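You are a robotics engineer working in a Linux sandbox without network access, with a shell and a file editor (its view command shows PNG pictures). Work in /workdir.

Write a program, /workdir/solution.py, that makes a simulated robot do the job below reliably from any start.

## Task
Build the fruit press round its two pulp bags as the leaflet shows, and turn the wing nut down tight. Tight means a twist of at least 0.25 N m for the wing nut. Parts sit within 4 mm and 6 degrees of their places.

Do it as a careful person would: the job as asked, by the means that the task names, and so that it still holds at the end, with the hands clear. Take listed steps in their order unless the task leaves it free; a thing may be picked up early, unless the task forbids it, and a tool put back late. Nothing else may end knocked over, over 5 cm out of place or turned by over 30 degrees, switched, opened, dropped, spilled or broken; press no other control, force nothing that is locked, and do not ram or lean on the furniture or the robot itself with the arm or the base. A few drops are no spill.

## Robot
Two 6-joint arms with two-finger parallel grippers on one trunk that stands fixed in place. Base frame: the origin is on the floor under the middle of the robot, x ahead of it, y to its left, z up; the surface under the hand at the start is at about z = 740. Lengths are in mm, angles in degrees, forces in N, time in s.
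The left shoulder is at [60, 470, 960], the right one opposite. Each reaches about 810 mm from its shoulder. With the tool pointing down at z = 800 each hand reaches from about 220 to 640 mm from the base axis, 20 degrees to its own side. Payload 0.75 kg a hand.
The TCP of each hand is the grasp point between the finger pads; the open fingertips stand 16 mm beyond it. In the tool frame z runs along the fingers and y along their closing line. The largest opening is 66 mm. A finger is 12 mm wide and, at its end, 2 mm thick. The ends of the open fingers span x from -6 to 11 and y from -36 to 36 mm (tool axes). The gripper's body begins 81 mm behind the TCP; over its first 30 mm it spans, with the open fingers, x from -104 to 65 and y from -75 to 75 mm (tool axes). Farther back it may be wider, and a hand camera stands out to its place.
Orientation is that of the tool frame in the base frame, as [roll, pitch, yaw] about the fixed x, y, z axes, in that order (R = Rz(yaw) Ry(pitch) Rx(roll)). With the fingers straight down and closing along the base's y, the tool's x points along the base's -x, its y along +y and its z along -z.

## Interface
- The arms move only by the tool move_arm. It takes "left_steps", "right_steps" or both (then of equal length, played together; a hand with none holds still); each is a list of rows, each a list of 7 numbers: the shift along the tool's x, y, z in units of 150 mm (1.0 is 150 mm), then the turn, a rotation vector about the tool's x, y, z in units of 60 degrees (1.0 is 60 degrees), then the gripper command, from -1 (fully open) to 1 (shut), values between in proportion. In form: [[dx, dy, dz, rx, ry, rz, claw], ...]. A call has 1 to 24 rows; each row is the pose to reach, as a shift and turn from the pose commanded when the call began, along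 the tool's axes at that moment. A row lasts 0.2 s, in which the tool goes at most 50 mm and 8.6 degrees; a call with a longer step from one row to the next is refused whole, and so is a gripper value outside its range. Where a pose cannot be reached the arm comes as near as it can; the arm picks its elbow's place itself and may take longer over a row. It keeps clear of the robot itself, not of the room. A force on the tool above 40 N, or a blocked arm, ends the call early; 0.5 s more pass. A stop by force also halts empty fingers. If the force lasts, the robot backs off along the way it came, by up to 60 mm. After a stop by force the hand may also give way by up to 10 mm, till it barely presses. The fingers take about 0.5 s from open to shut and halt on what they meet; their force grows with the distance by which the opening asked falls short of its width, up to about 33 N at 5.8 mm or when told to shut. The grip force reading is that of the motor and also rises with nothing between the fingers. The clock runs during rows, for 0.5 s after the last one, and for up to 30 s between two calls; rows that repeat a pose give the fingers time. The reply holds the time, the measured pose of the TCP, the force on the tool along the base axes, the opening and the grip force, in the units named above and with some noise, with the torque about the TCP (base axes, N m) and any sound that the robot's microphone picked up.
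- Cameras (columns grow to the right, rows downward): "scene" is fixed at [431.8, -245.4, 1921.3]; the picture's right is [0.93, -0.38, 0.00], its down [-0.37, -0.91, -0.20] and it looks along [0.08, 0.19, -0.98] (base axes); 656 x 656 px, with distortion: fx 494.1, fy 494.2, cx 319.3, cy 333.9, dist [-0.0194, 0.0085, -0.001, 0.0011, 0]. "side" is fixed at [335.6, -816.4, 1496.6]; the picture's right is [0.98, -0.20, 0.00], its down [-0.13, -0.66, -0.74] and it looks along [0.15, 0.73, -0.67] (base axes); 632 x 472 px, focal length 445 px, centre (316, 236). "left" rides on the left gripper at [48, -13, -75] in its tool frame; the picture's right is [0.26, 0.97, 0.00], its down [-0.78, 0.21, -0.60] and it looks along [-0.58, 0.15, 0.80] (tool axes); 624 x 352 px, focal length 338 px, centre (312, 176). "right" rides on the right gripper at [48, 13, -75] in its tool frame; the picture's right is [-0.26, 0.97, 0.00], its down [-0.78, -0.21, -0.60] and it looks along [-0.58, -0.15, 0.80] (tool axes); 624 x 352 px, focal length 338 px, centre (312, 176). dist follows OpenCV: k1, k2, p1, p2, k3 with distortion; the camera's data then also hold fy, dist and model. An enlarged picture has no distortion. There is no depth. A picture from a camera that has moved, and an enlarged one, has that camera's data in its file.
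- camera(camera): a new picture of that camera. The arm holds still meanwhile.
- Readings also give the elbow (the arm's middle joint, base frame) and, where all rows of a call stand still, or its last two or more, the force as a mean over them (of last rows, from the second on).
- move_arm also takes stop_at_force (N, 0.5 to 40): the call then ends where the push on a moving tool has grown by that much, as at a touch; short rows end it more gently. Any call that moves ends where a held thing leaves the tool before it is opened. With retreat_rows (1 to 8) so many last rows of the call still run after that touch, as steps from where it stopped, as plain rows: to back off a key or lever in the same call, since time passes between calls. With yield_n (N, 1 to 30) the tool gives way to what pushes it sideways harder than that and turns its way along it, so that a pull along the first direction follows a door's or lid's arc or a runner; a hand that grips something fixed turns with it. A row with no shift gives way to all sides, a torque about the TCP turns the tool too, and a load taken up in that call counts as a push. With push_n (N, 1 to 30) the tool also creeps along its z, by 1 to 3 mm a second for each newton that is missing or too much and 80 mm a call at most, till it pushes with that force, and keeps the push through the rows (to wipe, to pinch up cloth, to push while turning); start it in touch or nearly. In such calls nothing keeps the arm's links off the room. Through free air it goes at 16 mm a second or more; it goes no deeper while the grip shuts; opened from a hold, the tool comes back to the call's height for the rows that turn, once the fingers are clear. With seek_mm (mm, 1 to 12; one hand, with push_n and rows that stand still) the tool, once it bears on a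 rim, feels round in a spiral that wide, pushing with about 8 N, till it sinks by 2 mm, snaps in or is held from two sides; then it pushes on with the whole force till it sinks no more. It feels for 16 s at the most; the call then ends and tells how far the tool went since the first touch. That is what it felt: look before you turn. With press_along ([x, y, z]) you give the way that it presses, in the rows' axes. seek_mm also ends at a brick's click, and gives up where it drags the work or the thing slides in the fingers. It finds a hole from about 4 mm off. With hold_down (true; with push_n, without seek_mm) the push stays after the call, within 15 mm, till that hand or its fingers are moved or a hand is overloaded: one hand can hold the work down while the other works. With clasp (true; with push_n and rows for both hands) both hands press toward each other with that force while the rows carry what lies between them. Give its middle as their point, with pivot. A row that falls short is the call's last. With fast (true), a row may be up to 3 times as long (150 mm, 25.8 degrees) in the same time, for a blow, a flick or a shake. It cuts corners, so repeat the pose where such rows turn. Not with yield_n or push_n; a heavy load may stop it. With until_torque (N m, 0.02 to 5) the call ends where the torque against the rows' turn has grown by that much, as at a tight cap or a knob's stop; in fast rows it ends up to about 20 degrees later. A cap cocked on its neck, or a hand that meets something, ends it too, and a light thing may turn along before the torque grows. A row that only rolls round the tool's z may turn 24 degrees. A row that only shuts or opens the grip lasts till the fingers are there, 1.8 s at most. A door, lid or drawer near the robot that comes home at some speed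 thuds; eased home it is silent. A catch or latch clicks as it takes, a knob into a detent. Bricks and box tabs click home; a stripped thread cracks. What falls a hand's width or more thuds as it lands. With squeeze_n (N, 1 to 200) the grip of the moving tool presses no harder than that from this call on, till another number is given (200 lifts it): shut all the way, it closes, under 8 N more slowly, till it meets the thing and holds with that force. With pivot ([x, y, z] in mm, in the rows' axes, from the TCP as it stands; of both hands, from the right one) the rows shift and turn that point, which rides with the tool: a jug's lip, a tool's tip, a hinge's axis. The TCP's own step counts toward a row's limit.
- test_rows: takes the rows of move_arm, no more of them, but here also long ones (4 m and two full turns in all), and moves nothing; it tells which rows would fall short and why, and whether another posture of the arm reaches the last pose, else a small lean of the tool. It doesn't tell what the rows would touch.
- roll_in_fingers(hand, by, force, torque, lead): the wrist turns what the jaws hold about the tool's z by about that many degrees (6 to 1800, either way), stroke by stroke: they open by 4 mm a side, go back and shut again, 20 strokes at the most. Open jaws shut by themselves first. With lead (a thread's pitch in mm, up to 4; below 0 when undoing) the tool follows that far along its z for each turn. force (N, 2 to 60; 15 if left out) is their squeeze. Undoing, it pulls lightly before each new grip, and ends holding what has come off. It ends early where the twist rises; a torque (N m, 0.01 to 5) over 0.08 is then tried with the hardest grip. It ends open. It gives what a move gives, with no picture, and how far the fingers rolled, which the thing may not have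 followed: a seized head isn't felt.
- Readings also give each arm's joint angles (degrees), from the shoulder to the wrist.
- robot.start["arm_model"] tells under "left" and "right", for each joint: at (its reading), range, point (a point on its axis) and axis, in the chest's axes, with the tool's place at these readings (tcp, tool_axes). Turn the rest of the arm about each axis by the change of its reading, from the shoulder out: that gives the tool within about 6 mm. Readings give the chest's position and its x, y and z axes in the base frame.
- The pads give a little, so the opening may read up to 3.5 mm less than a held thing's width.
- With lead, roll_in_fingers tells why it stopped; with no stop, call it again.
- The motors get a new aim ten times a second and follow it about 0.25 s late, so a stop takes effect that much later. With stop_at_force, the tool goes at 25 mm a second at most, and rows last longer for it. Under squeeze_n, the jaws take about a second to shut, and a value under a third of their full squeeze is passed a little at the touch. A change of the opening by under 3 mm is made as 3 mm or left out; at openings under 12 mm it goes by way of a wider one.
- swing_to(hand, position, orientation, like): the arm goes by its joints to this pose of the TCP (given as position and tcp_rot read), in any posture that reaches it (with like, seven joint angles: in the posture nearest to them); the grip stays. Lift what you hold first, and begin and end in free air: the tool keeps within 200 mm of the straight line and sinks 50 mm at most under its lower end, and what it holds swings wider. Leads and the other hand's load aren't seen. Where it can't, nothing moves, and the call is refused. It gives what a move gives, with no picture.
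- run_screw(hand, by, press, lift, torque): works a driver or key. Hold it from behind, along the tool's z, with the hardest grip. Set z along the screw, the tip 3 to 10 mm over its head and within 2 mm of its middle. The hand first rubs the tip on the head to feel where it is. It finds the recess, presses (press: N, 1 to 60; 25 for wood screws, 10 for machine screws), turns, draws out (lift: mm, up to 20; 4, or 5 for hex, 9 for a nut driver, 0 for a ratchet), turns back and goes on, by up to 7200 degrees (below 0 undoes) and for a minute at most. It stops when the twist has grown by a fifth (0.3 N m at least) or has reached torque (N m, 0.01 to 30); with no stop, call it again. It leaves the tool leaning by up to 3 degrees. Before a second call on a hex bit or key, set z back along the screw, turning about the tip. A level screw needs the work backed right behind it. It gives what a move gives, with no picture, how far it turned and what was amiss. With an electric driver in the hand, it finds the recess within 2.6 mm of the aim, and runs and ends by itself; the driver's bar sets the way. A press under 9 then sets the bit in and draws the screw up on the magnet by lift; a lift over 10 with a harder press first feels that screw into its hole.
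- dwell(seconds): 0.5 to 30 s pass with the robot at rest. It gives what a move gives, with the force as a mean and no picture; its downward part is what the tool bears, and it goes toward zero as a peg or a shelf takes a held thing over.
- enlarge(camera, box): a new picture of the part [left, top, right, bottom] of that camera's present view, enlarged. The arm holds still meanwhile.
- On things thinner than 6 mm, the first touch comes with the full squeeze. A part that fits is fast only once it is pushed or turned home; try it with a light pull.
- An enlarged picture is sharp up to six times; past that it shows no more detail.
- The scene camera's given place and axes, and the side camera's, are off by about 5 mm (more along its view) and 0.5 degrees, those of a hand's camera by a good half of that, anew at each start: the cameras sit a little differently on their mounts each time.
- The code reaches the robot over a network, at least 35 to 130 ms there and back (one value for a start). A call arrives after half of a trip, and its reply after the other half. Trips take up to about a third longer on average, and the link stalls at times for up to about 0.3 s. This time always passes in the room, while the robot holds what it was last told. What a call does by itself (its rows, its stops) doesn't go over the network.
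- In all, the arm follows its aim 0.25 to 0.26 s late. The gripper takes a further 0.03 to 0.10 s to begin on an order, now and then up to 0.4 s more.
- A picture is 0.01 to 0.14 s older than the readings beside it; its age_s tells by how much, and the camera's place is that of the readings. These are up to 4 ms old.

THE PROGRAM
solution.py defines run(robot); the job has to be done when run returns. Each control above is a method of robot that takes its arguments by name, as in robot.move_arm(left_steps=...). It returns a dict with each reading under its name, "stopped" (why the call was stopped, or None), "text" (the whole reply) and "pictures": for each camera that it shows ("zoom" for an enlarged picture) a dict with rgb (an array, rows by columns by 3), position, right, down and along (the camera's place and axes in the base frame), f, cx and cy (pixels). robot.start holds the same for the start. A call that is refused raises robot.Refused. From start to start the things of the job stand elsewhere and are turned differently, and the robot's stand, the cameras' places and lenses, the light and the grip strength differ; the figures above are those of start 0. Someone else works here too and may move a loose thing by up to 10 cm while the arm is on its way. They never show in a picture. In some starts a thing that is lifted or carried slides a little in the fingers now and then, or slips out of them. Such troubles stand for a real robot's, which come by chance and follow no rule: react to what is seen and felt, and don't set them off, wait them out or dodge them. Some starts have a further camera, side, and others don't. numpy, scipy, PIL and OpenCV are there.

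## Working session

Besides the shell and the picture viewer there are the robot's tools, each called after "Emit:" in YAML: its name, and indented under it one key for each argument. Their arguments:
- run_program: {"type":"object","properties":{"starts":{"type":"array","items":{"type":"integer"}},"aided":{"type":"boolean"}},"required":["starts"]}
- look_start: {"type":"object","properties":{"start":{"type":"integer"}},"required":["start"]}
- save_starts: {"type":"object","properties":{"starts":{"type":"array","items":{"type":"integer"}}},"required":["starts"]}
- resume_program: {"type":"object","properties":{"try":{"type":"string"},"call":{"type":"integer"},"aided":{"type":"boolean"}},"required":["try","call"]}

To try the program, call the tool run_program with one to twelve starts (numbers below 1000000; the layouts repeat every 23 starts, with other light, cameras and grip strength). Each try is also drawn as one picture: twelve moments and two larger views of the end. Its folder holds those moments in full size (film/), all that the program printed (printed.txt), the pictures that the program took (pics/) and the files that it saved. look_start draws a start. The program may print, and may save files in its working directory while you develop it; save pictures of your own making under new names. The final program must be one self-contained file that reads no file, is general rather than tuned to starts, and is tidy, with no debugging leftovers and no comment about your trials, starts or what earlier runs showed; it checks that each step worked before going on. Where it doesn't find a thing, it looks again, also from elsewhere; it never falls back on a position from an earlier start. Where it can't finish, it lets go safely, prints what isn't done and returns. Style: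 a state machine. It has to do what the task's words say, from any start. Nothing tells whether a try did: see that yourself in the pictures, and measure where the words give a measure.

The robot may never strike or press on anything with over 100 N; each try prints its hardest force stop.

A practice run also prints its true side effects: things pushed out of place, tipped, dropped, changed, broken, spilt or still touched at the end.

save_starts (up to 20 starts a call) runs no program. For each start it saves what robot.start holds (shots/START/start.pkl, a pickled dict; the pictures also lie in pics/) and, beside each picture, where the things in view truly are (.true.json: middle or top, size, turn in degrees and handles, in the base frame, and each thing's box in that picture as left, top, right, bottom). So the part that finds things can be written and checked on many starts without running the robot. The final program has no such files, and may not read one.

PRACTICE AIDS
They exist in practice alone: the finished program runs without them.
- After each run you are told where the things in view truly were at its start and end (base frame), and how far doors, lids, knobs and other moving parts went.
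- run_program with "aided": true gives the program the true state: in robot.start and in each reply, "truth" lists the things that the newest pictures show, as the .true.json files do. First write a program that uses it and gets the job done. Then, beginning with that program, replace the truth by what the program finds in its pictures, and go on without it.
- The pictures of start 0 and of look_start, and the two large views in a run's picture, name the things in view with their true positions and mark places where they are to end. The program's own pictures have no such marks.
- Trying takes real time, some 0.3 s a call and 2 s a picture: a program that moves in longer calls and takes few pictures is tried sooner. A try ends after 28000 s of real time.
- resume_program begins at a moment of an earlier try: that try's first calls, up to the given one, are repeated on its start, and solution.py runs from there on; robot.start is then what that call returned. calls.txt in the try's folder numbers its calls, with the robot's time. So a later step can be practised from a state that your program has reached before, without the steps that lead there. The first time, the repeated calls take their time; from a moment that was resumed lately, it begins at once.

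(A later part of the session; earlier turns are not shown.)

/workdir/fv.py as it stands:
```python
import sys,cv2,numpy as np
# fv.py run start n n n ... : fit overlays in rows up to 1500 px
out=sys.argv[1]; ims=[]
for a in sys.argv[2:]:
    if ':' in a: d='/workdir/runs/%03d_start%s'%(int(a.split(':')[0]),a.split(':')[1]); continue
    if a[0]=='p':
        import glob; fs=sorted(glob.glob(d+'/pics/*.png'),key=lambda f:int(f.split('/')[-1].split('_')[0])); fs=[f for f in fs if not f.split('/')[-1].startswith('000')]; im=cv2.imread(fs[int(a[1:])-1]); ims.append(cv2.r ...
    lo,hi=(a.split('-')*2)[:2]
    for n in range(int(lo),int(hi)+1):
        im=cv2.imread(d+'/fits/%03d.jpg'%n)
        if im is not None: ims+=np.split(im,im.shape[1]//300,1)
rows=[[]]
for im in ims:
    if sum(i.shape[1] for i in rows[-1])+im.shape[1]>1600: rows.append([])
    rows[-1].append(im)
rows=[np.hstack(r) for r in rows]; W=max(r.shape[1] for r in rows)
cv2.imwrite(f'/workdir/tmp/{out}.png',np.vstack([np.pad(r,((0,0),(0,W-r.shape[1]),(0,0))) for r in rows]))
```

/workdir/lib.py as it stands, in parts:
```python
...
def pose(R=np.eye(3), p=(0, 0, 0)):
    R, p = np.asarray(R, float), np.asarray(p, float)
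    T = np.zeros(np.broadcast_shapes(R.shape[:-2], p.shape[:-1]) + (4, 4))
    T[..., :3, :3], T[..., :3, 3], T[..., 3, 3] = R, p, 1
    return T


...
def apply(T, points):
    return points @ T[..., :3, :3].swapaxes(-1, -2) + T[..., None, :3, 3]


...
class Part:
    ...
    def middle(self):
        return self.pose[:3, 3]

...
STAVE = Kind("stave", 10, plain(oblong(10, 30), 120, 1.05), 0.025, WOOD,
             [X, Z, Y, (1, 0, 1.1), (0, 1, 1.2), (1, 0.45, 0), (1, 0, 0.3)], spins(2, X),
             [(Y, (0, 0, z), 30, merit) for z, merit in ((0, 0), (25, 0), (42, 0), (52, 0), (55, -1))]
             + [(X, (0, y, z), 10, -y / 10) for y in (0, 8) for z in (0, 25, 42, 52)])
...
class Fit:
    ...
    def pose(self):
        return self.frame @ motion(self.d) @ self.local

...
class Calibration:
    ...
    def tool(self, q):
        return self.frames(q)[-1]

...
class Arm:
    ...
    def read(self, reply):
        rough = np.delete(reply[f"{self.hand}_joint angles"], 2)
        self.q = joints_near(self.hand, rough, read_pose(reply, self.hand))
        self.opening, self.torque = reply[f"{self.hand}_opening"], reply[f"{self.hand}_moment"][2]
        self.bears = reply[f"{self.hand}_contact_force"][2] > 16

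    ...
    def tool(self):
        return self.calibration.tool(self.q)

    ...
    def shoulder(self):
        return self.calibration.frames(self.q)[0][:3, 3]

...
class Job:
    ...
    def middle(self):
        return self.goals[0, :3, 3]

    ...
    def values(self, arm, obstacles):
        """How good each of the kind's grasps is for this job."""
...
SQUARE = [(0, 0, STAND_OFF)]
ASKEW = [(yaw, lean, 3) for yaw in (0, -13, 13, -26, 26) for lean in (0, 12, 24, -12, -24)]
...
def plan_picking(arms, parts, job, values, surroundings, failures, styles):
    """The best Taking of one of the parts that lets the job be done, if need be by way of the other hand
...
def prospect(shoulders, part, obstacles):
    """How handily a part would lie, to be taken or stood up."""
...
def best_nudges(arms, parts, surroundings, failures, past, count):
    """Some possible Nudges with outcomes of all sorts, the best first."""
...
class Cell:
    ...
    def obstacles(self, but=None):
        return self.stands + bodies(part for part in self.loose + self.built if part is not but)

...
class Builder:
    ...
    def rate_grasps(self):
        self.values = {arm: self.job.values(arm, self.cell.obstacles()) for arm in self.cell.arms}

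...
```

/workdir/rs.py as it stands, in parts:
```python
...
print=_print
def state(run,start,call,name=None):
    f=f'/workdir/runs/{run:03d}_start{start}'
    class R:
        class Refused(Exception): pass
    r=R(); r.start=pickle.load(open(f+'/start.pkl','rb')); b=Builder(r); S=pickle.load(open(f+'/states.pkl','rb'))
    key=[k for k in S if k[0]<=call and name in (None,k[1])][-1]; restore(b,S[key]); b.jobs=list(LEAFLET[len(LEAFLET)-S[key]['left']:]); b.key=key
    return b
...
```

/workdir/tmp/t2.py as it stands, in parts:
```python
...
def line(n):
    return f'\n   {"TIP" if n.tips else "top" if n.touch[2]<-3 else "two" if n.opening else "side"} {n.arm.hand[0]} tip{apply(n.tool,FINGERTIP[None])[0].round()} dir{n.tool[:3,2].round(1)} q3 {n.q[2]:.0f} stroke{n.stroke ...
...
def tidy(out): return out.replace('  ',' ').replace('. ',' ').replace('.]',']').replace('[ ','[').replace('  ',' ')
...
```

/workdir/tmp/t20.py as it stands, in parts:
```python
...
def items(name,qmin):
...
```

```bash
cd /workdir && cat src/50_planner.py && cat tmp/w5.py tmp/t2.py
```

```text
# ---------------------------------------------------------------- planning moves

# How far each finger stands off a part before taking it from the bench or the other hand, and after letting it go.
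STAND_OFF, RECEIVING, LET_GO = 5.0, 8.0, 2.5
# What it costs if the other hand, or the same one, has to take a part anew.
PASSING, RETAKING = 5.0, 11.0
# Changes of the joints that raise the hand, and that draw it in toward the shoulder.
LIFT, FOLD = np.array([[0, -1.0, 0, 0, 0, 0], [0, -0.9, 1.6, 0, -0.7, 0]])


def comfort(q):
    """Zero for an easy posture, less near a straight elbow or wrist or a joint's end, -inf for none."""
    elbow, wrist = q[..., 2], np.abs(q[..., 4])
    # The upper arm sags toward the end of its range, so it is never aimed there.
    spare = np.minimum(q - LOWEST, HIGHEST - 3 * LIFT - q).min(-1)
    strain = np.maximum(45 - elbow, 0) / 7 + np.maximum(30 - wrist, 0) / 5 + np.maximum(15 - spare, 0) / 5
    return np.where((spare > 5) & (wrist > 12), -strain, -np.inf)


def postures(arm, tools):
    """The joint angles along short tool paths (path, stop) in both wrist postures, and each path's comfort."""
    q = arm.calibration.joints(tools)
    return q, np.where((np.abs(np.diff(q, axis=1)) > 50).any((1, 3)), -np.inf, comfort(q).min(1))


def hand_room(tools, openings, obstacles, most=5.0):
    """How far a gripper is from the obstacles; its fingertips may brush the ground."""
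    points = hand_points(tools, openings)
    ground = GROUND.gap(points, HAND_BALLS[:, 3], most).min(-1)
    return np.minimum(obstacles.gap(points, HAND_BALLS[:, 3], most).min(-1), 4 + 2 * ground)


def appraise(arm, tools, openings, obstacles):
    """A score for each short tool path (path, stop), with the joint angles at its first stop."""
    q, ease = postures(arm, tools)
    ease = ease - 0.002 * np.abs(np.nan_to_num(q[:, 0] - arm.q)).max(-1)
    openings, room = np.broadcast_to(openings, tools.shape[:2]), np.where(np.isfinite(ease).any(1), 5.0, 0.0)
    for stop in range(tools.shape[1]):
        live = room > 0
        room[live] = np.minimum(room[live], hand_room(tools[live, stop], openings[live, stop], obstacles))
    return np.where(room > 0, ease.max(1) + room, -np.inf), q[np.arange(len(q)), 0, ease.argmax(1)]


def ranked(scores, most):
    """The indices of the best finite scores."""
    order = np.argsort(-scores)[:most]
    return order[np.isfinite(scores[order])]


class Way:
    """A way out of a tight spot: two shifts from it, and the joint angles at the spot and after each shift."""

    def __init__(self, shifts, q, score):
        self.shifts, self.q, self.score = shifts, q, score

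    def outward(self, tool):
        return shift(self.shifts) @ tool


def way_out(arm, tool, q, opening, obstacles, liked, load=None, fit=lambda shifts: True):
    """The roomiest Way from a tool pose whose shifts are fit, in one of the liked directions if they are free;
    None if there is none."""
    posture, obstacles = int(q[4] < 0), obstacles + GROUND
    points, radii = hand_points(tool, opening), HAND_BALLS[:, 3]
    if load:
        points = np.vstack([points, apply(tool @ load.pose, load.kind.dots)])
        radii = np.append(radii, np.zeros(len(load.kind.dots)))
    sunk = np.minimum(obstacles.gap(points, radii, 0), 0)
    first_choice = [[35 * way, 70 * way] for way in unit(liked)]
    others = [[50 * way, 115 * way] for way in unit([*liked, *(AROUND[::2] + 3 * Z)])]
    others += [[35 * way, 70 * way] for way in unit([*(AROUND + 0.3 * Z), *(AROUND + 1.3 * Z)])]
    others += [[far * way + 2 * Z, (far + 10) * way + 56 * Z] for far in (28, 65) for way in AROUND]
    for shifts in (np.array(first_choice), np.array(others)):
        first, last = shifts[:, :1], shifts[:, 1:]
        stops = np.hstack([first * [[0.15], [0.4], [0.7], [1]], first + (last - first) * [[0.3], [0.65], [1]]])
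        angles, ease = postures(arm, shift(np.hstack([0 * first, stops])) @ tool)
        live = np.nonzero(np.isfinite(ease[:, posture]))[0]
        for stop in (1, 3):
            live = live[(obstacles.gap(points + stops[live, stop, None], radii, 0) - sunk).min(-1) > -1]
        gaps = (obstacles.gap(points + stops[live][:, :, None], radii, 25) - sunk).min(-1)
        wanted = 1 + 0.3 * np.linalg.norm(stops[live], axis=2)
        scores = 4 * (np.minimum(gaps / wanted, 1).mean(1) - 1) + 0.3 * ease[live, posture] - 0.2 * live / len(shifts)
        for i in ranked(np.where((gaps.min(1) > -1) & (gaps[:, -1] > 12), scores, -np.inf), 10):
            if fit(shifts[live[i]]):
                return Way(shifts[live[i]], angles[live[i], [0, 4, 7], posture], scores[i])
    return None


def passable(arm, corners, obstacles):
    """Whether the arm stays clear between postures; near the ends it may be as close as it is there."""
    q = np.vstack([np.linspace(a, b, int(np.abs(b - a).max() / 3) + 2) for a, b in zip(corners, corners[1:])])
    room = arm.room(q, obstacles)
    along = np.append(0, np.cumsum(np.abs(np.diff(q, axis=0)) @ [8, 8, 6, 2, 3, 1]))
    needed = [end - 2 + 0.08 * np.maximum(far - 150, 0)
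              for end, far in ((room[0], along), (room[-1], along[-1] - along))]
    within = (q > np.minimum(LOWEST, q[0] - 1)) & (q < np.maximum(HIGHEST, q[0] + 1))
    return ((room >= np.minimum(26, np.minimum(*needed))).all() and within.all()
            and outreach(q).min() >= min(65, outreach(q[0]), outreach(q[-1])))


def clearings(arm, q, obstacles):
    """Postures near q, with more room, that the arm reaches without coming closer to anything."""
    steps = np.random.default_rng(0).normal(size=(90, 6)) * [7, 6, 9, 9, 9, 9] + 9 * LIFT
    room = arm.room(q + steps[:, None] * np.linspace(0, 1, 6)[:, None], obstacles, 60)
    return q + steps[ranked(np.where(room.min(1) > np.minimum(room[:, 0] - 2, 26), room.mean(1), -np.inf), 4)]


def hazard(arm, corners):
    """What is at stake if the load falls between postures: the more, the longer it is high up or off the mat."""
    q = np.vstack([np.linspace(a, b, 8) for a, b in zip(corners, corners[1:])])
    places = (arm.calibration.tool(q) @ arm.load.pose)[:, :3, 3]
    harm = places[:, 2] - MAT + 3 * (MAT_COLUMN.distance(places, 300) + 40).clip(0)
    return harm[1:] @ np.linalg.norm(np.diff(places, axis=0), axis=1)


def route(arm, goal, obstacles):
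    """Postures through which the arm can swing to the readings goal; None if none are found."""
    start, middle, random = arm.q, (arm.q + goal) / 2, np.random.default_rng(0)
    simple = [[], *([q + up * LIFT] for up in (8, 16, 28) for q in (start, goal, middle)),
              *([start + a * LIFT, goal + b * LIFT] for a, b in ((8, 8), (16, 16), (6, 20), (20, 6), (28, 28)))]
    if arm.load:
        simple += [[q + up * LIFT + near * FOLD, *last] for q in (start, middle) for up in (0, 7, 14)
                   for near in (12, 25) for last in ([], [goal + 7 * LIFT])]
        simple.sort(key=lambda vias: hazard(arm, [start, *vias, goal]))

    def detours():
        yield from simple
        ends = list(itertools.product(clearings(arm, start, obstacles), clearings(arm, goal, obstacles)))
        yield from ends
        for scatter in (0, 1, 1, 1):
            for a, b in ends:
                yield [a, middle + 25 * LIFT + scatter * random.normal(size=6) * [18, 12, 18, 25, 25, 25], b]

    return next(([*vias, goal] for vias in detours()
                 if all(abs(q[4]) > 12 for q in vias) and passable(arm, [start, *vias, goal], obstacles)), None)


def viewpoint(arm, eyes, target, worth, obstacles, upright=0.0):
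    """The readings for the best place of the arm's camera to look at a target. worth rates the eyes;
    upright is the merit of a picture in which tall things show between the fingers."""
    along = unit(target - eyes)
    right = unit(np.cross(along, Z + 0.01 * X))
    cameras = pose(np.stack([right, np.cross(along, right), along], -1), eyes)
    rolls = np.arange(0, 360, 20)
    q = arm.calibration.joints(cameras[:, None] @ turn(Z, rolls) @ inv(arm.calibration.mount))
    scores = comfort(q) - 0.01 * np.abs(np.nan_to_num(q - arm.q)).max(-1) - 2 * (q[..., 2] < 36)
    scores += upright * np.abs(heading(rolls)[:, :1])
    for eye, usable in enumerate(np.isfinite(scores).any((1, 2))):
        scores[eye] += worth(eyes[eye]) if usable else 0
    best = q.reshape(-1, 6)[ranked(scores.ravel(), 400)]
    for some in np.array_split(best, 10):
        for q in some[arm.room(some, obstacles + GROUND) > 24]:
            return q
    return None


# ---------------------------------------------------------------- planning grasps

class Grasps:
    """The tool's poses in a part's frame that take hold of it: poses[twin, grasp], with widths and merits."""

    def __init__(self, kind):
        def frame(axis, middle):
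            across = unit(np.cross(axis, np.roll(axis, 1)))
            return pose(np.column_stack([across, axis, np.cross(across, axis)]), middle)

        rows = [(frame(axis, middle) @ turn(Y, lean) @ turn(Z, flip) @ shift(-PAD - shallow * Z),
                 width, merit - shallow / 2) for axis, middle, width, merit in kind.pinches
                for lean in range(0, 360, kind.lean) for flip in (0, 180) for shallow in (0, 3)]
        poses, widths, merits = map(np.array, zip(*rows))
        key = np.einsum("tgij,ij->tg", kind.twins[:, None] @ poses, np.sqrt(np.arange(2, 18)).reshape(4, 4)).min(0)
        keep = np.isin(np.arange(len(key)), np.unique(key.round(4), return_index=True)[1])
        keep &= kind.solids.gap(hand_points(poses, widths + 2 * STAND_OFF), HAND_BALLS[:, 3], 1).min(1) > 0
        keep &= kind.solids.distance(hand_points(poses, widths), 1).min(1) > -1.5
        if kind is BOARD:
            # Pinched off its middle, a board is a wedge, which fingers that lie along it do not hold.
            central = np.abs(poses[:, 1] @ [*PAD, 1]) < 12
            keep &= central | (np.abs(poses[:, 0, 1]) < 0.9) | (np.abs(poses[:, 1, 2]) < 0.8)
        self.poses, self.widths, self.merits = kind.twins[:, None] @ poses[keep], widths[keep], merits[keep]

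    @staticmethod
    @functools.cache
    def of(kind):
        return Grasps(kind)


class Job:
    """A place for a part: any of some goals. entry: how high above it the part is still free. drops: the
    heights above it at which the part may be let go, with their merits. play: how far off it may be aimed."""

    def __init__(self, kind, goals, entry, drops, play):
        self.kind, self.goals, self.entry, self.drops, self.play = kind, goals.reshape(-1, 4, 4), entry, drops, play

    def at(self, T):
        return Job(self.kind, T @ self.goals, self.entry, self.drops, self.play)

    @property
    def middle(self):
        return self.goals[0, :3, 3]

    @property
    def poised(self):
        return self.entry + 4

    def appraise(self, arm, tools, widths, drop, obstacles):
        """Scores and joint angles for the tool poses that hold the part at a goal, letting go at the height drop."""
        heights = [drop, drop, self.poised, (drop + self.poised) / 2][:3 + (self.poised - drop > 40)]
        openings = np.reshape(widths, (-1, 1)) + 2 * LET_GO * (np.arange(len(heights)) == 0)
        return appraise(arm, shift(np.outer(heights, Z)) @ tools[:, None], openings, obstacles)

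    def values(self, arm, obstacles):
        """How good each of the kind's grasps is for this job."""
        grasps = Grasps.of(self.kind)
        tools = (self.goals[:, None, None] @ grasps.poses).reshape(-1, 4, 4)
        widths, values = np.resize(grasps.widths, len(tools)), np.full(len(tools), -np.inf)
        for drop, merit in self.drops:
            left = values < merit + 3
            scores, _ = self.appraise(arm, tools[left], widths[left], drop, obstacles)
            values[left] = np.maximum(values[left], scores + merit)
        return values.reshape(-1, len(grasps.widths)).max(0) + grasps.merits


class Taking:
    """How an arm takes a part: the tool in the part's frame as it comes (approach) and once the jaws have
    squared the part (grasp), the opening before and the width after, and the way in. taker is the arm
    that is to take the part anew before it goes into the press, if any."""

    def __init__(self, arm, part, approach, grasp, opening, width, q, score, taker=None):
        self.arm, self.part, self.approach, self.grasp = arm, part, approach, grasp
        self.opening, self.width, self.q, self.score, self.taker = opening, width, q, score, taker
        self.way = None

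    @property
    def tool(self):
        return self.part.pose @ self.approach

    @property
    def leaning(self):
        """Whether the jaws come far more tilted than the faces that they take."""
        return abs(self.part.pose[2] @ (self.grasp - self.approach)[:, 1]) > 0.3

    def find_way(self, obstacles):
        """Plans a way in on which the hand's camera has the part in view."""
        def in_view(shifts):
            tools = shift(shifts) @ self.tool
            return min(self.arm.sight(tool, self.opening, self.part, obstacles) for tool in tools) >= 10

        self.way = way_out(self.arm, self.tool, self.q, self.opening, obstacles + self.part.solids, backward(self.tool),
                           fit=in_view)
        return self.way is not None


class Putting:
    """How an arm sets a part down: the goal, the height of letting go, and the ways in and out."""

    def __init__(self, goal, drop, way_in, way_back, score):
        self.goal, self.drop, self.way_in, self.way_back, self.score = goal, drop, way_in, way_back, score
        self.sweep = [*way_in.q, *way_back.q]


def pointing(azimuths, pitch, flip):
    """Tool orientations that point inward from some azimuths, pitched down, with the closing line level."""
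    return turn(Z, azimuths) @ turn(Y, -90 - pitch) @ turn(Z, flip)


def backward(tool):
    """The directions in which open fingers best come and go; the first keeps the work in the camera's view."""
    return [0.35 * tool[:3, 0] - tool[:3, 2], -tool[:3, 2], Z]


def plan_putting(arm, load, width, job, obstacles):
    """The best Putting for a load as it is held; None if there is none."""
    goals, options = (job.goals[:, None] @ load.kind.twins).reshape(-1, 4, 4), []
    for drop, merit in job.drops:
        scores, q = job.appraise(arm, goals @ inv(load.pose), width, drop, obstacles)
        options += [(scores[i] + merit, goals[i], drop, q[i]) for i in ranked(scores, 3)]
    for score, goal, drop, q in sorted(options, key=lambda option: -option[0])[:5]:
        low, high = shift([drop * Z, job.poised * Z]) @ goal @ inv(load.pose)
        way_in = way_out(arm, high, q, width, obstacles, [Z], load)
        crowd = obstacles + load.kind.solids.at(goal)
        way_back = way_in and way_out(arm, low, q, width + 2 * LET_GO, crowd, backward(low))
        if way_back:
            return Putting(goal, drop, way_in, way_back, score + way_in.score)
    return None


def laying(arm, kind, rest, obstacles):
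    """A Job that lays a part on any free spot of the mat, as in the pose rest."""
    spots = np.array(list(itertools.product(range(-170, 70, 45), SIDE[arm.hand] * np.arange(150, 400, 45), [0])))
    goals = (shift(spots)[:, None] @ turn(Z, np.arange(0, 360, 30)) @ rest).reshape(-1, 4, 4)
    points = apply(goals, kind.outline)
    on_mat = GROUND.distance(points * [1, 1, 0] + (MAT - 1) * Z, 1).max(1) < 0
    room = np.where(on_mat, obstacles.distance(points).min(1), 0)
    roomiest = np.argsort(-room)[:max(12, min(120, (room > 25).sum()))]
    return Job(kind, goals[roomiest], 8, [(0, 0), (4, -2), (8, -6)], 3.0)


def over_mat(arm, ys, zs):
    """Spots between the robot and the press from which a part would fall onto the mat; ys are from the trunk."""
    trunk = apply(arm.calibration.base, 330 * X[None])[0]
    return np.array(list(itertools.product(max(trunk[0], -185) + np.array([0, 45]), trunk[1] + np.array(ys), zs)))


def plan_passing(giver, load, width, taker, values, obstacles):
    """Where a giver holds its load for the taker (readings), and the taker's Taking; None if there is no way."""
    grasps = Grasps.of(load.kind)
    twin, index = np.nonzero(np.broadcast_to(values > values.max() - 6, grasps.poses.shape[:2]))
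    tools, openings = load.pose @ grasps.poses[twin, index], grasps.widths[index] + 2 * RECEIVING
    hand, room = finger_solids(width + 2 * STAND_OFF) + HAND_SOLID, np.full(len(tools), 8.0)
    for back, away in ((0, 0), (25, 0), (0, 25), (60, 0), (0, 60)):
        live = room > 2
        points = hand_points(shift(away * Z) @ tools[live] @ shift(-back * Z), openings[live])
        room[live] = np.minimum(room[live], hand.gap(points, HAND_BALLS[:, 3], 8).min(1))
    worth = np.where(room > 2, values[index] + 0.6 * room - 2 * tools[:, 2, 2], -np.inf)

    spots = over_mat(giver, (-70, 0, 70), (920, 1000))
    turns = (turn(Z, -SIDE[giver.hand] * np.arange(-20, 141, 20))[:, None, None]
             @ turn(Y, np.arange(60, 181, 20))[:, None] @ turn(Z, np.arange(0, 360, 30))).reshape(-1, 4, 4)
    holds = shift(np.resize(spots, (len(turns) + 1, 3))[np.random.default_rng(0).permutation(len(turns))]) @ turns
    holds = holds @ shift(-load.middle)
    q_giver, ease = postures(giver, holds[:, None] @ shift([0 * Z, -60 * Z]))
    ease = ease - 0.006 * np.abs(np.nan_to_num(q_giver[:, 0] - giver.q)).max(-1)
    good = ranked(ease.max(1), len(holds))
    good = good[(hand_room(holds[good], width, obstacles, 25) > 24)
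                & (obstacles.distance(apply(holds[good] @ load.pose, load.kind.outline), 30).min(1) > 25)]
    holds, q_giver, ease = holds[good], q_giver[good, 0, ease[good].argmax(1)], ease[good].max(1)

    for i in ranked(worth, 40)[::4]:
        paths = holds[:, None] @ tools[i] @ shift([0 * Z, -60 * Z])
        scores, q_taker = appraise(taker, paths, openings[i], obstacles.grown(15))
        scores = scores + ease - 0.002 * holds[:, 2, 3]
        for k in ranked(scores, 3):
            grasp = grasps.poses[twin[i], index[i]]
            taking = Taking(taker, Part(load.kind, holds[k] @ load.pose), grasp, grasp, openings[i],
                            grasps.widths[index[i]], q_taker[k], values[index[i]])
            if taking.find_way(obstacles + giver.solids(q_giver[k], width)):
                return q_giver[k], taking
    return None


def plan_lending(giver, load, width, taker, values, obstacles):
    """A passing after which the giver can take the part back with a grasp of good value; None if there is none."""
    passing = plan_passing(giver, load, width, taker, Grasps.of(load.kind).merits, obstacles)
    lent = passing and Part(load.kind, inv(passing[1].grasp))
    return passing if passing and plan_passing(taker, lent, passing[1].width, giver, values, obstacles) else None


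def plan_showing(arm, obstacles):
    """Two tool poses in free air in which the scene camera sees a load from the side, and the readings at the first."""
    spots = over_mat(arm, SIDE[arm.hand] * np.array([20, 120]), (1040, 1090))
    turns = turn(Z, -SIDE[arm.hand] * np.arange(0, 91, 30))[:, None, None] @ turn(Y, 100) @ turn(
        Z, np.array([(90, 40), (90, 140), (-90, -40), (-90, -140)]))
    paths = (shift(spots)[:, None, None, None] @ turns).reshape(-1, 2, 4, 4)
    scores, q = appraise(arm, paths, arm.opening, obstacles)
    scores = scores + obstacles.distance(paths[:, 0, :3, 3], 130) / 10
    if not np.isfinite(scores.max()):
        raise Trouble(f"the {arm.hand} arm has no room to show what it holds")
    return paths[scores.argmax()], q[scores.argmax()]


def fallen(part):
    """Whether a part is a bag that lies on its flat or its round side, where it is too wide for the jaws."""
    return part.kind is BAG and abs(part.pose[2, 2]) < 0.4 and abs(part.pose[2, 0]) > 0.75


def jammed(part):
    """Whether a part is a stave that stands so close to the sockets that it may be stuck between two."""
    return part.kind is STAVE and abs(part.pose[2, 2]) > 0.9 and 3 < RACK_SOLID.distance(part.middle - 48 * Z) < 20


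def pinned(part, obstacles):
    """Whether something lies on a part or stands over it."""
    points = apply(part.pose, part.kind.dots)
    sunk = np.minimum(obstacles.distance(points, 0), 0)
    return (obstacles.distance(points + 9 * Z, 0) - sunk).min() < -2


def pick_options(arm, part, obstacles, yaw, lean, stand_off):
    """For each grasp of a part, the best way to come at it: score, tool pose, twin, opening and joint angles.

    The hand comes turned about the vertical by yaw, and leaning toward its shoulder by lean.
    """
    grasps, skew = Grasps.of(part.kind), np.hypot(yaw, lean)
    tools = part.pose @ grasps.poses
    if skew:
        outward = part.middle - arm.shoulder
        pinches = tools @ shift(PAD)
        pinches[..., :3, :3] = rot(lean * unit(np.cross(outward, Z))) @ rot(yaw * Z) @ pinches[..., :3, :3]
        tools, obstacles = pinches @ shift(-PAD), obstacles + part.solids
    openings = np.minimum(grasps.widths + 2 * stand_off + 0.5 * skew, FULL_OPENING)
    scores, q = appraise(arm, tools.reshape(-1, 1, 4, 4) @ shift([0 * Z, -25 * Z]),
                         np.tile(openings, len(tools))[:, None], obstacles)
    scores = scores.reshape(tools.shape[:2])
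    # The sleeve is best seen from above, and the fingers creep up a jammed stave as they pull.
    scores -= 8 * (part.kind is SLEEVE) * (1 + tools[..., 2, 2])
    scores -= jammed(part) * (tools[..., 2, :] @ [*PAD, 1] - part.middle[2] - 10).clip(0) / 5
    best = scores.argmax(0), np.arange(len(openings))
    return (scores[best] - 0.12 * abs(yaw) - 0.2 * abs(lean), tools[best], grasps.poses[best],
            openings, q.reshape(tools.shape[:2] + (6,))[best])


SQUARE = [(0, 0, STAND_OFF)]
ASKEW = [(yaw, lean, 3) for yaw in (0, -13, 13, -26, 26) for lean in (0, 12, 24, -12, -24)]


def likeness(tools, others):
    """How many of the other tool poses are much like each of the tools."""
    return sum((np.linalg.norm(tools[..., :3, 3] - T[:3, 3], axis=-1) < 20)
               & (np.abs(tools[..., :3, 1] @ T[:3, 1]) > 0.9) & (tools[..., :3, 2] @ T[:3, 2] > 0.95) for T in others)


def plan_picking(arms, parts, job, values, surroundings, failures, styles):
    """The best Taking of one of the parts that lets the job be done, if need be by way of the other hand
    or by taking the part anew with the same one.

    values[arm] rates the grasps for the job; surroundings(part) gives the obstacles without that part;
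    failures are tool poses that did not work. Parts beside the press go first, while they can be got at.
    """
    grasps, options, best = Grasps.of(job.kind), [], max(value.max() for value in values.values())
    for part, (arm, other), style in itertools.product(parts, (arms, arms[::-1]), styles):
        if np.linalg.norm(part.middle - arm.shoulder) > 830 or fallen(part):
            continue
        obstacles = surroundings(part)
        scores, tools, squared, openings, q = pick_options(arm, part, obstacles, *style)
        beside = np.hypot(*part.middle[:2]) < 200 and part.middle[0] > -60
        scores = (scores + 12 * min(part.quality, 0.62) - 10 * pinned(part, obstacles) - 7 * likeness(tools, failures)
                  + 6 * beside)
        for taker, total in ((None, scores + values[arm]),
                             (other, scores + grasps.merits + values[other].max() - PASSING),
                             (arm, scores + grasps.merits + best - RETAKING)):
            options += [Taking(arm, part, inv(part.pose) @ tools[i], squared[i], openings[i], grasps.widths[i], q[i],
                               total[i], taker) for i in ranked(total, 18)[::3]]
    for taking in sorted(options, key=lambda taking: -taking.score)[:40]:
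        arm, taker, obstacles = taking.arm, taking.taker, surroundings(taking.part)
        load, unsquared = Part(job.kind, inv(taking.grasp)), Part(job.kind, inv(taking.approach))
        then = laying(arm, job.kind, job.kind.rests[0], obstacles) if taker is arm else job
        if (taking.find_way(obstacles)
                and way_out(arm, taking.tool, taking.q, taking.width, obstacles, [Z], unsquared)
                and (plan_passing(arm, load, taking.width, taker, values[taker], obstacles) if taker not in (None, arm)
                     else plan_putting(arm, load, taking.width, then, obstacles))):
            return taking
    return None


def plan_taking(*task):
    """A square Taking if there is a good one, else the better of that and a skewed one."""
    square = plan_picking(*task, SQUARE)
    if square and square.score > 3:
        return square
    return max(filter(None, (square, plan_picking(*task, ASKEW))), key=lambda taking: taking.score, default=None)
import sys; sys.path.insert(0,'/workdir')
exec(open('/workdir/rs.py').read())
src=open('/workdir/tmp/t2.py').read(); exec(src[src.index('def line'):src.index('def go')])
from multiprocessing import Pool
CASES=((30,277,525,0),(30,277,525,1),(30,277,569,1),(30,277,727,1),(30,293,680,0),(30,277,727,0))
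def one(a):
    run,start,call,sel=a
    b=state(run,start,call,'NUDGE'); c=b.cell
    p=[p for p in b.cell.loose if p.kind is STAVE][sel]
    c.loose=[q for q in c.loose if q.kind is not STAVE or q is p]
    head=f'{start} {call} {p.middle.round()}'
    return tidy(head+chain(c.arms,[p],b.job,c.obstacles,float(os.environ.get('NOISE',0)),np.random.default_rng(1),5)[1])
for o in Pool(2).imap(one,CASES): print(o,flush=True)
"""nudge chains for all hard parts of the layouts, with noisy outcomes"""
import os
import sys; sys.path.insert(0,'/workdir/tmp')
from p1 import *
def line(n):
    return f'\n   {"TIP" if n.tips else "top" if n.touch[2]<-3 else "two" if n.opening else "side"} {n.arm.hand[0]} tip{apply(n.tool,FINGERTIP[None])[0].round()} dir{n.tool[:3,2].round(1)} q3 {n.q[2]:.0f} stroke{n.stroke.round()} to {n.outcome[:3,3].round()} ax{n.outcome[:3,2].round(1)} sc {n.score:.1f}{"F" if n.final else ""}'
def chain(arms,parts,job,sur,noise=0,rng=None,most=7):
    V={a:job.values(a,sur(None)) for a in arms}; past=[]; out=''
    for i in range(most):
        task=arms,parts,job,V,sur,[]
        tk=plan_taking(*task); t=time.process_time()
        doubt=tk and tk.leaning and job.kind.weight<LIGHT and len(past)%4<3
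        n=plan_nudging(*task,past) if not tk or doubt else None
        if not(n and (not tk or n.final or tk.score<3)):
            return tk,out+(f' -> take {tk.score:.0f} lean {tk.leaning}' if tk else ' NONE'),i
        out+=line(n)+f' {time.process_time()-t:.0f}s'; past.append(n); p=n.part; p.pose=n.outcome
        if noise and not n.tips:
            T=shift(p.middle+noise*rng.normal(size=3)*[7,7,0])@turn(Z,noise*rng.normal()*9)@shift(-p.middle)@p.pose
            if unhindered(p,T[None],sur(p)+GROUND): p.pose=T
        low=apply(p.pose,p.kind.dots)
        if (MAT_COLUMN.distance(low)>0).all() or (MAT_COLUMN.distance(low)<0).all():
            up=max(p.kind.rests[:3],key=lambda r:(p.kind.twins[:,:3,:3]@r[2,:3]@p.pose[2,:3]).max())
            u=max(p.kind.twins[:,:3,:3]@up[2,:3],key=lambda u:u@p.pose[2,:3])
            if angle_between(u,p.pose[2,:3])<20: p.pose=shift(p.middle)@pose(Rotation.align_vectors([Z],[p.pose[:3,:3]@u])[0].as_matrix())@shift(-p.middle)@p.pose
            p.pose=shift(-GROUND.distance(apply(p.pose,p.kind.dots)).min()*Z)@p.pose
    return None,out+' ENDLESS',most
def tidy(out): return out.replace('  ',' ').replace('. ',' ').replace('.]',']').replace('[ ','[').replace('  ',' ')
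def go(l):
    arms,loose,stands=setup(l); built=[Part(BASE,np.eye(4))]; out=''; rng=np.random.default_rng(l)
    for job in LEAFLET:
        parts=[p for p in loose if p.kind is job.kind]; sur=lambda but:stands+bodies(p for p in loose+built if p is not but)
        if parts:
            head=' '.join(f'{p.middle.round()}ax{p.pose[:3,2].round(1)}' for p in parts[:3])
            tk,o,n=chain(arms,parts,job,sur,float(os.environ.get('NOISE',0)),rng)
            if n or not tk: out+=f'{l} {job.kind.name} {head}{o}\n'
            loose.remove(tk.part if tk else parts[0])
        built.append(Part(job.kind,job.goals[0]))
    return tidy(out)
if __name__=='__main__':
    from multiprocessing import Pool
    for o in Pool(2).imap(go,list(map(int,sys.argv[1:])) or range(23)): print(o,end='',flush=True)
```

```bash
cd /workdir && W=220 ./st 32 510 | cut -c1-260 | tail -75 | head -60; cat rs.py
```

```text
322s c239 PICK stave[65 442 755] left w30 pad[0 0 -42] dir[0.03,-0.16,-0.99] q[-1 48 75 7 57 -92] then right score 12.1 skew 0
339s c252 HAND_OVER stave[-182 98 920] right w10 pad[0 0 52] dir[0.79,0.21,-0.58] q[73 28 90 122 -52 1] then None score 4.8 skew 0
362s c271 PUT [34 -47 852] drop 2 q[38 31 102 12 -35 0] score 4.7
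398s c302 PICK stave[-88 188 757] left w30 pad[3 -0 53] dir[0.34,0.36,-0.87] q[58 46 81 -37 65 120] then None score 12.9 skew 0
414s c313 PUT [0 58 852] drop 12 q[29 43 67 61 59 84] score 1.1
436s c338 PICK stave[-180 155 757] right w30 pad[3 -0 53] dir[-0.01,0.5,-0.87] q[56 50 71 36 34 -49] then None score 11.2 skew 0
450s c349 PUT [0 -58 852] drop 12 q[21 36 80 77 56 79] score 1.4
479s c374 PICK stave[177 442 745] left w30 pad[3 -0 53] dir[0.16,0.09,-0.98] q[11 58 54 -12 61 -142] then None score 11.6 skew 0
492s c381 PRINT PICK: the stave is not where it was
493s c382 SURVEY stave 
532s c411 PICK stave[189 318 745] left w30 pad[3 0 -53] dir[0.18,-0.03,-0.98] q[16 63 45 -5 62 169] then None score 10.1 skew 0
551s c422 PUT [-34 47 852] drop 12 q[44 30 106 -23 -35 13] score 0.8
556s c423 REFUSED swing_to it found no way there; nothing moved
582s c449 PICK stave[218 410 745] left w30 pad[3 -0 53] dir[0.34,0.11,-0.93] q[15 62 48 -18 53 -133] then right score 6.7 skew 0
599s c462 HAND_OVER stave[-182 -42 1000] right w10 pad[0 0 -25] dir[-0.37,0.72,-0.59] q[30 17 94 65 72 -90] then None score 4.9 skew 0
626s c481 PUT [-34 -47 852] drop 2 q[55 51 45 -33 85 -80] score 4.8
661s c511 PICK stave[81 127 757] left w30 pad[2 0 -50] dir[0.64,-0.08,-0.77] q[37 63 51 -37 36 50] then right score 10.1 skew 26
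689s c522 EXAMINE stave 
702s c530 EXAMINED moved [2.3 -0.5 -3.5 0.4 -2 0.2] pad [1.1 -0.2 -56.3]
702s c530 HAND_OVER stave[-137 -42 920] right w10 pad[0 -0 -52] dir[-0.33,0.93,0.16] q[19 47 93 105 95 -95] then None score 4.9 skew 0
727s c548 PUT [-55 18 852] drop 2 q[44 42 48 16 69 -25] score 4.8
763s c578 NUDGE side stave[-223 131 752] left tip[-223 59 752] dir[-0.5,-0.22,-0.84] stroke[-28 91 0] to[-229 218 754] score 6.6
803s c595 SURVEY stave 
834s c623 NUDGE side stave[-245 228 745] left tip[-253 156 745] dir[-0.47,-0.27,-0.84] stroke[-22 123 0] to[-237 338 753] score 3.6
876s c642 SURVEY stave 
900s c668 PICK stave[-240 321 745] left w30 pad[3 -0 41] dir[-0.32,-0.39,-0.86] q[27 26 129 41 44 -140] then right score 4.1 skew 26
925s c677 STOPPED row 6 (left hand): the held thing left the tool
926s c678 PRINT PICK: the stave does not come up: the left arm stopped: stopped in row 6 (left hand): the held thing left the tool
927s c679 SURVEY stave 
996s c736 PICK stave[-245 312 750] left w30 pad[0 -0 52] dir[-0.46,-0.37,-0.81] q[29 29 123 38 53 -135] then right score 3.2 skew 29
1036s c744 PRINT PICK: the left hand did not get hold of the stave
1039s c746 SURVEY stave 
1069s c773 SURVEY stave 
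1142s c828 PRINT CHOOSE: no stave is in view
1159s c829 SURVEY stave 
1223s c884 NUDGE side stave[-1 331 810] left tip[-19 333 765] dir[0.41,0.35,-0.84] stroke[40 -3 -0] to[38 328 812] score 6.1
1250s c890 PRINT NUDGE: the stave is not where it was
1251s c891 SURVEY stave 
1277s c917 SURVEY stave 
1349s c972 PRINT CHOOSE: no stave is in view
1367s c973 SURVEY stave 
1429s c1028 PRINT CHOOSE: no stave is in view
1449s c1029 SURVEY stave 
1509s c1084 PRINT CHOOSE: no stave is in view
1529s c1085 SURVEY stave 
1594s c1140 PRINT CHOOSE: no stave is in view
1609s c1141 SURVEY stave 
1672s c1196 PRINT CHOOSE: no stave is in view
1693s c1197 SURVEY stave 
1756s c1252 PRINT CHOOSE: no stave is in view
1773s c1253 SURVEY stave 
1836s c1308 PRINT CHOOSE: no stave is in view
1853s c1309 SURVEY stave 
1913s c1364 PRINT CHOOSE: no stave is in view
1931s c1365 SURVEY stave 
1993s c1420 PRINT CHOOSE: no stave is in view
2009s c1421 SURVEY stave 
2073s c1476 PRINT CHOOSE: no stave is in view
2091s c1477 SURVEY stave 
2150s c1532 PRINT CHOOSE: no stave is in view
"""load a state of a run: b=state(run,start,call)"""
import sys,os,pickle,time,numpy as np,warnings; warnings.simplefilter('ignore')
os.makedirs('/workdir/tmp/rs',exist_ok=True); os.chdir('/workdir/tmp/rs')
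exec(compile(open('/workdir/lib.py').read()+open('/workdir/devlog.py').read(),'sol.py','exec'),globals())
print=_print
def state(run,start,call,name=None):
    f=f'/workdir/runs/{run:03d}_start{start}'
    class R:
        class Refused(Exception): pass
    r=R(); r.start=pickle.load(open(f+'/start.pkl','rb')); b=Builder(r); S=pickle.load(open(f+'/states.pkl','rb'))
    key=[k for k in S if k[0]<=call and name in (None,k[1])][-1]; restore(b,S[key]); b.jobs=list(LEAFLET[len(LEAFLET)-S[key]['left']:]); b.key=key
    return b
def show(b):
    g=Grasps.of(b.job.kind); b.rate_grasps()
    for a,v in b.values.items():
        print(a.hand,np.isfinite(v).sum(),'of',len(v),' | '.join(f'{v[i]:.1f} w{g.widths[i]:.0f} pad{apply(g.poses[0,i],PAD[None])[0].round()} dir{g.poses[0,i,:3,2].round(1)} x{g.poses[0,i,:3,0].round(1)}'.replace(' -0.',' 0').replace('. ',' ').replace('  ',' ') for i in ranked(v,60)[::12]))
import glob,json
def picture(run,start,index):
    fs=[f for f in sorted(glob.glob(f'/workdir/runs/{run:03d}_start{start}/pics/*.png'),key=lambda f:int(f.split('/')[-1].split('_')[0])) if not f.split('/')[-1].startswith('000')]
    p=json.load(open(fs[index-1][:-4]+'.json')); p['rgb']=cv2.imread(fs[index-1])[...,::-1]; p['index']=index; return p
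def fit_of(run,start,n):
    f=[f for f in pickle.load(open(f'/workdir/runs/{run:03d}_start{start}/data.pkl','rb'))['fits'] if f['n']==n][0]; views=[]
    for v in f['views']:
        w=View.of(picture(run,start,v['index']),v['T'],Solids(*[a.astype(float) for a in v['cover']])); w.doubt=v['doubt']; views.append(w)
    return f,views,[Part(KIND[k],T) for k,T in f['built']]
```

```bash
cd /workdir && time timeout 500 ./py tmp/t2.py 4
```

```text
4 stave [-224 131 752]ax[-0 1 0]
 side l tip[-224 59 752] dir[-0.5 -0.2 -0.8] q3 74 stroke[-28 91 0] to [-230 217 753] ax[0.4 0.9 0.1] sc 5.3F 3s -> take 8 lean False
4 bag [174 -315 763]ax[-1 -0.2 -0.1]
 side r tip[124 -348 760] dir[0.7 0.4 -0.6] q3 98 stroke[64 -9 -0] to [219 -310 760] ax[-0.8 -0.6 0 ] sc 2.7 6s
 TIP r tip[202 -323 790] dir[0.4 0.3 -0.8] q3 56 stroke[-67 -51 0] to [172 -346 780] ax[-0 -0 -1] sc 13.6F 0s -> take 7 lean False
real	1m5.124s
user	1m2.055s
sys	0m2.884s
```

```bash
cd /workdir && cat > tmp/x1.py <<'EOF'
import sys; sys.path.insert(0,'/workdir')
exec(open('/workdir/rs.py').read())
src=open('/workdir/tmp/t2.py').read(); exec(src[src.index('def line'):src.index('def go')])
b=state(32,510,578,'NUDGE'); c=b.cell
print([ (p.kind.name,p.middle.round()) for p in c.loose])
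print([a.shoulder.round() for a in c.arms], apply(c.arms[0].calibration.base,np.zeros((1,3))).round())
p=[p for p in c.loose if p.kind is STAVE][0]
print(p.pose.round(2))
b.rate_grasps()
print({a.hand:v.max().round(1) for a,v in b.values.items()})
for st in (SQUARE,ASKEW):
    t=plan_picking(c.arms,[p],b.job,b.values,c.obstacles,[],st)
    print(t and (t.arm.hand,t.score,t.leaning,t.tool.round(2),t.taker and t.taker.hand,t.width,t.opening))
ns=best_nudges(c.arms,[p],c.obstacles,[],[],30)
print(tidy(''.join(line(n) for n in ns)))
EOF
./py tmp/x1.py; python fv.py a 32:510 578-600 2>&1 | tail -3
```

```text
[('block', array([-198.,  -99.,  764.])), ('board', array([-195.,  -31.,  763.])), ('block', array([ -72., -162.,  764.])), ('plate', array([-156., -243.,  758.])), ('nut', array([-120., -425.,  765.])), ('bag', array([ 104., -193.,  795.])), ('board', array([  15., -224.,  763.])), ('stave', array([-223.,  131.,  752.])), ('bag', array([ 174., -317.,  763.])), ('hoop', array([-133.,  328.,  762.]))]
[array([-465.,  494.,  961.]), array([-455., -443.,  963.])] [[-512.   28.    0.]]
[[  -0.5   -0.8   -0.  -223.3]
 [   0.     0.    -1.   131.1]
 [   0.8   -0.5   -0.   752.2]
 [   0.     0.     0.     1. ]]
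{'left': np.float64(3.9), 'right': np.float64(4.3)}
None
('right', np.float64(3.7050492067553593), np.True_, array([[   0.6,   -0.8,   -0.1, -225.9],
       [  -0.6,   -0.5,    0.6,   74. ],
       [  -0.5,   -0.2,   -0.8,  765.7],
       [   0. ,    0. ,    0. ,    1. ]]), None, np.int64(30), np.float64(53.69180601295413))

 side l tip[-223 59 752] dir[-0.5 -0.2 -0.8] q3 74 stroke[-28 91 0] to [-229 218 754] ax[-0.4 -0.9 -0.1] sc 6.6
 side l tip[-196 77 757] dir[-0.6 -0.2 -0.8] q3 72 stroke[-40 0 0] to [-243 133 752] ax[-0.4 -0.9 -0.1] sc 5.8
 side r tip[-196 77 757] dir[-0.3 0.2 -0.9] q3 50 stroke[-40 0 0] to [-243 133 752] ax[-0.4 -0.9 -0.1] sc 5.7
 side r tip[-223 59 752] dir[-0.4 0.5 -0.8] q3 74 stroke[-28 91 0] to [-229 218 754] ax[-0.4 -0.9 -0.1] sc 5.2
 side l tip[-196 185 757] dir[-0.6 -0.2 -0.8] q3 94 stroke[-40 0 0] to [-243 129 752] ax[0.4 -0.9 0.1] sc 4.5
 side r tip[-196 185 757] dir[-0.2 0.7 -0.7] q3 48 stroke[-40 0 0] to [-243 129 752] ax[0.4 -0.9 0.1] sc 3.4
 side l tip[-223 203 752] dir[-0.5 -0.4 -0.8] q3 110 stroke[-28 -91 -0] to [-230 45 754] ax[0.4 -0.9 0.1] sc 3.0
 side r tip[-223 59 752] dir[-0.2 0.5 -0.8] q3 83 stroke[-19 62 0] to [-229 192 753] ax[-0.2 -1 -0.1] sc 1.8
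 side l tip[-223 203 752] dir[-0.5 -0.4 -0.8] q3 110 stroke[-22 -34 -0] to [-232 99 752] ax[0.2 -1 0.1] sc 1.7
 side l tip[-223 59 752] dir[-0.3 -0.3 -0.9] q3 89 stroke[-19 62 0] to [-229 192 753] ax[-0.2 -1 -0.1] sc 1.6
 side l tip[-223 203 752] dir[-0.5 -0.4 -0.8] q3 110 stroke[-19 -62 -0] to [-229 71 753] ax[0.2 -1 0.1] sc 1.1
 side r tip[-223 59 752] dir[-0.4 0.5 -0.8] q3 74 stroke[-22 34 0] to [-232 163 752] ax[-0.2 -1 -0.1] sc 0.7
 side l tip[-223 59 752] dir[-0.5 -0.2 -0.8] q3 74 stroke[-22 34 0] to [-232 163 752] ax[-0.2 -1 -0.1] sc 0.7
 side r tip[-196 131 757] dir[-0.2 0.7 -0.7] q3 70 stroke[-17 -11 0] to [-240 121 745] ax[-0.1 -1 -0 ] sc 0.2
 side l tip[-196 131 757] dir[-0.6 -0.2 -0.8] q3 83 stroke[-17 -11 0] to [-240 121 745] ax[-0.1 -1 -0 ] sc 0.2
 top r tip[-231 129 762] dir[-0.2 0.6 -0.8] q3 71 stroke[-6 19 0] to [-230 150 745] ax[-0 -1 -0] sc -5.2
 top l tip[-231 129 762] dir[-0.2 -0.1 -1 ] q3 96 stroke[-6 19 0] to [-230 150 745] ax[-0 -1 -0] sc -5.4
 side l tip[-223 203 752] dir[-0.3 -0.6 -0.8] q3 120 stroke[-11 -17 -0] to [-229 115 752] ax[0.1 -1 0 ] sc -6.6
 top l tip[-231 129 762] dir[-0.1 -0.1 -1 ] q3 102 stroke[-12 -38 0] to [-236 93 745] ax[-0 -1 -0] sc -8.6
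 side l tip[-223 203 752] dir[-0.3 -0.6 -0.8] q3 120 stroke[-0 -40 -0] to [-225 91 752] ax[-0 -1 -0] sc -9.2
 side l tip[-223 203 752] dir[-0.3 -0.6 -0.8] q3 120 stroke[-0 -65 -0] to [-225 66 752] ax[-0 -1 -0] sc -10.0
 side l tip[-223 59 752] dir[0 -0 -1] q3 84 stroke[0 95 0] to [-225 226 752] ax[-0 -1 -0] sc -10.7
 side r tip[-223 59 752] dir[-0.2 0.6 -0.8] q3 87 stroke[0 95 0] to [-225 226 752] ax[-0 -1 -0] sc -11.0
 side l tip[-223 59 752] dir[0 -0 -1] q3 84 stroke[6 19 0] to [-223 150 753] ax[0.1 -1 0 ] sc -11.9
 side l tip[-223 59 752] dir[0 -0 -1] q3 84 stroke[0 125 0] to [-225 256 752] ax[-0 -1 -0] sc -12.1
 top l tip[-231 129 762] dir[-0.5 -0.2 -0.8] q3 92 stroke[-20 62 0] to [-243 193 745] ax[-0 -1 -0] sc -13.1
 top l tip[-231 129 762] dir[-0.5 -0.2 -0.8] q3 92 stroke[-20 -62 0] to [-243 69 745] ax[-0 -1 -0] sc -13.2
 side r tip[-223 59 752] dir[-0.2 0.6 -0.8] q3 87 stroke[6 19 0] to [-223 150 753] ax[0.1 -1 0 ] sc -13.2
 top r tip[-231 129 762] dir[-0.2 0.6 -0.8] q3 71 stroke[-20 62 0] to [-243 193 745] ax[-0 -1 -0] sc -13.8
 side r tip[-223 59 752] dir[-0.2 0.6 -0.8] q3 87 stroke[0 125 0] to [-225 256 752] ax[-0 -1 -0] sc -14.2
    return _nx.concatenate(arrs, 1, dtype=dtype, casting=casting)
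           ~~~~~~~~~~~~~~~^^^^^^^^^^^^^^^^^^^^^^^^^^^^^^^^^^^^^^^
ValueError: need at least one array to concatenate
```

```bash
cd /workdir && cat > tmp/x2.py <<'EOF'
import sys; sys.path.insert(0,'/workdir')
exec(open('/workdir/rs.py').read())
src=open('/workdir/tmp/t2.py').read(); exec(src[src.index('def line'):src.index('def go')])
from multiprocessing import Pool
b=state(32,510,623,'NUDGE'); c=b.cell
p=[p for p in c.loose if p.kind is STAVE][0]
print(p.pose.round(2))
b.rate_grasps()
R=p.pose.copy(); R[:3,:3]=[[0,1,0],[0,0,1],[1,0,0]]
def one(a):
    x,y=a
    p.pose=R.copy(); p.pose[:3,3]=x,y,745
    t=plan_picking(c.arms,[p],b.job,b.values,c.obstacles,[],SQUARE)
    sh=np.array([a.shoulder for a in c.arms])
    return f'{x} {y} prospect {prospect(sh,p,c.obstacles(p)):.1f} '+(f'{t.arm.hand} {t.score:.1f} dir{t.tool[:3,2].round(1)} tcp{t.tool[:3,3].round()} q{t.q.round()} taker {t.taker and t.taker.hand}' if t else '-')
for o in Pool(2).imap(one,[(x,y) for x in (-237,-242,-248) for y in (40,80,130,180,230,280,330)]): print(tidy(o),flush=True)
EOF
time ./py tmp/x2.py; nproc
```

```text
[[   0.1   -1.    -0.1 -244.9]
 [  -0.     0.1   -1.   228. ]
 [   1.     0.1    0.   744.8]
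 [   0.     0.     0.     1. ]]
-237 40 prospect -15.1 -
-237 80 prospect -3.8 -
-237 130 prospect -3.8 -
-237 180 prospect -3.8 -
-237 230 prospect -4.0 -
-237 280 prospect -4.7 -
-237 330 prospect -5.2 -
-242 40 prospect -17.5 -
-242 80 prospect -6.3 -
-242 130 prospect -6.3 -
-242 180 prospect -6.3 -
-242 230 prospect -6.4 -
-242 280 prospect -7.0 -
-242 330 prospect -7.2 -
-248 40 prospect -10.5 -
-248 80 prospect -9.4 -
-248 130 prospect -9.3 -
-248 180 prospect -9.3 -
-248 230 prospect -9.4 -
-248 280 prospect -9.8 -
-248 330 prospect -10.0 -
2
real	0m5.216s
user	0m7.280s
sys	0m0.750s
```

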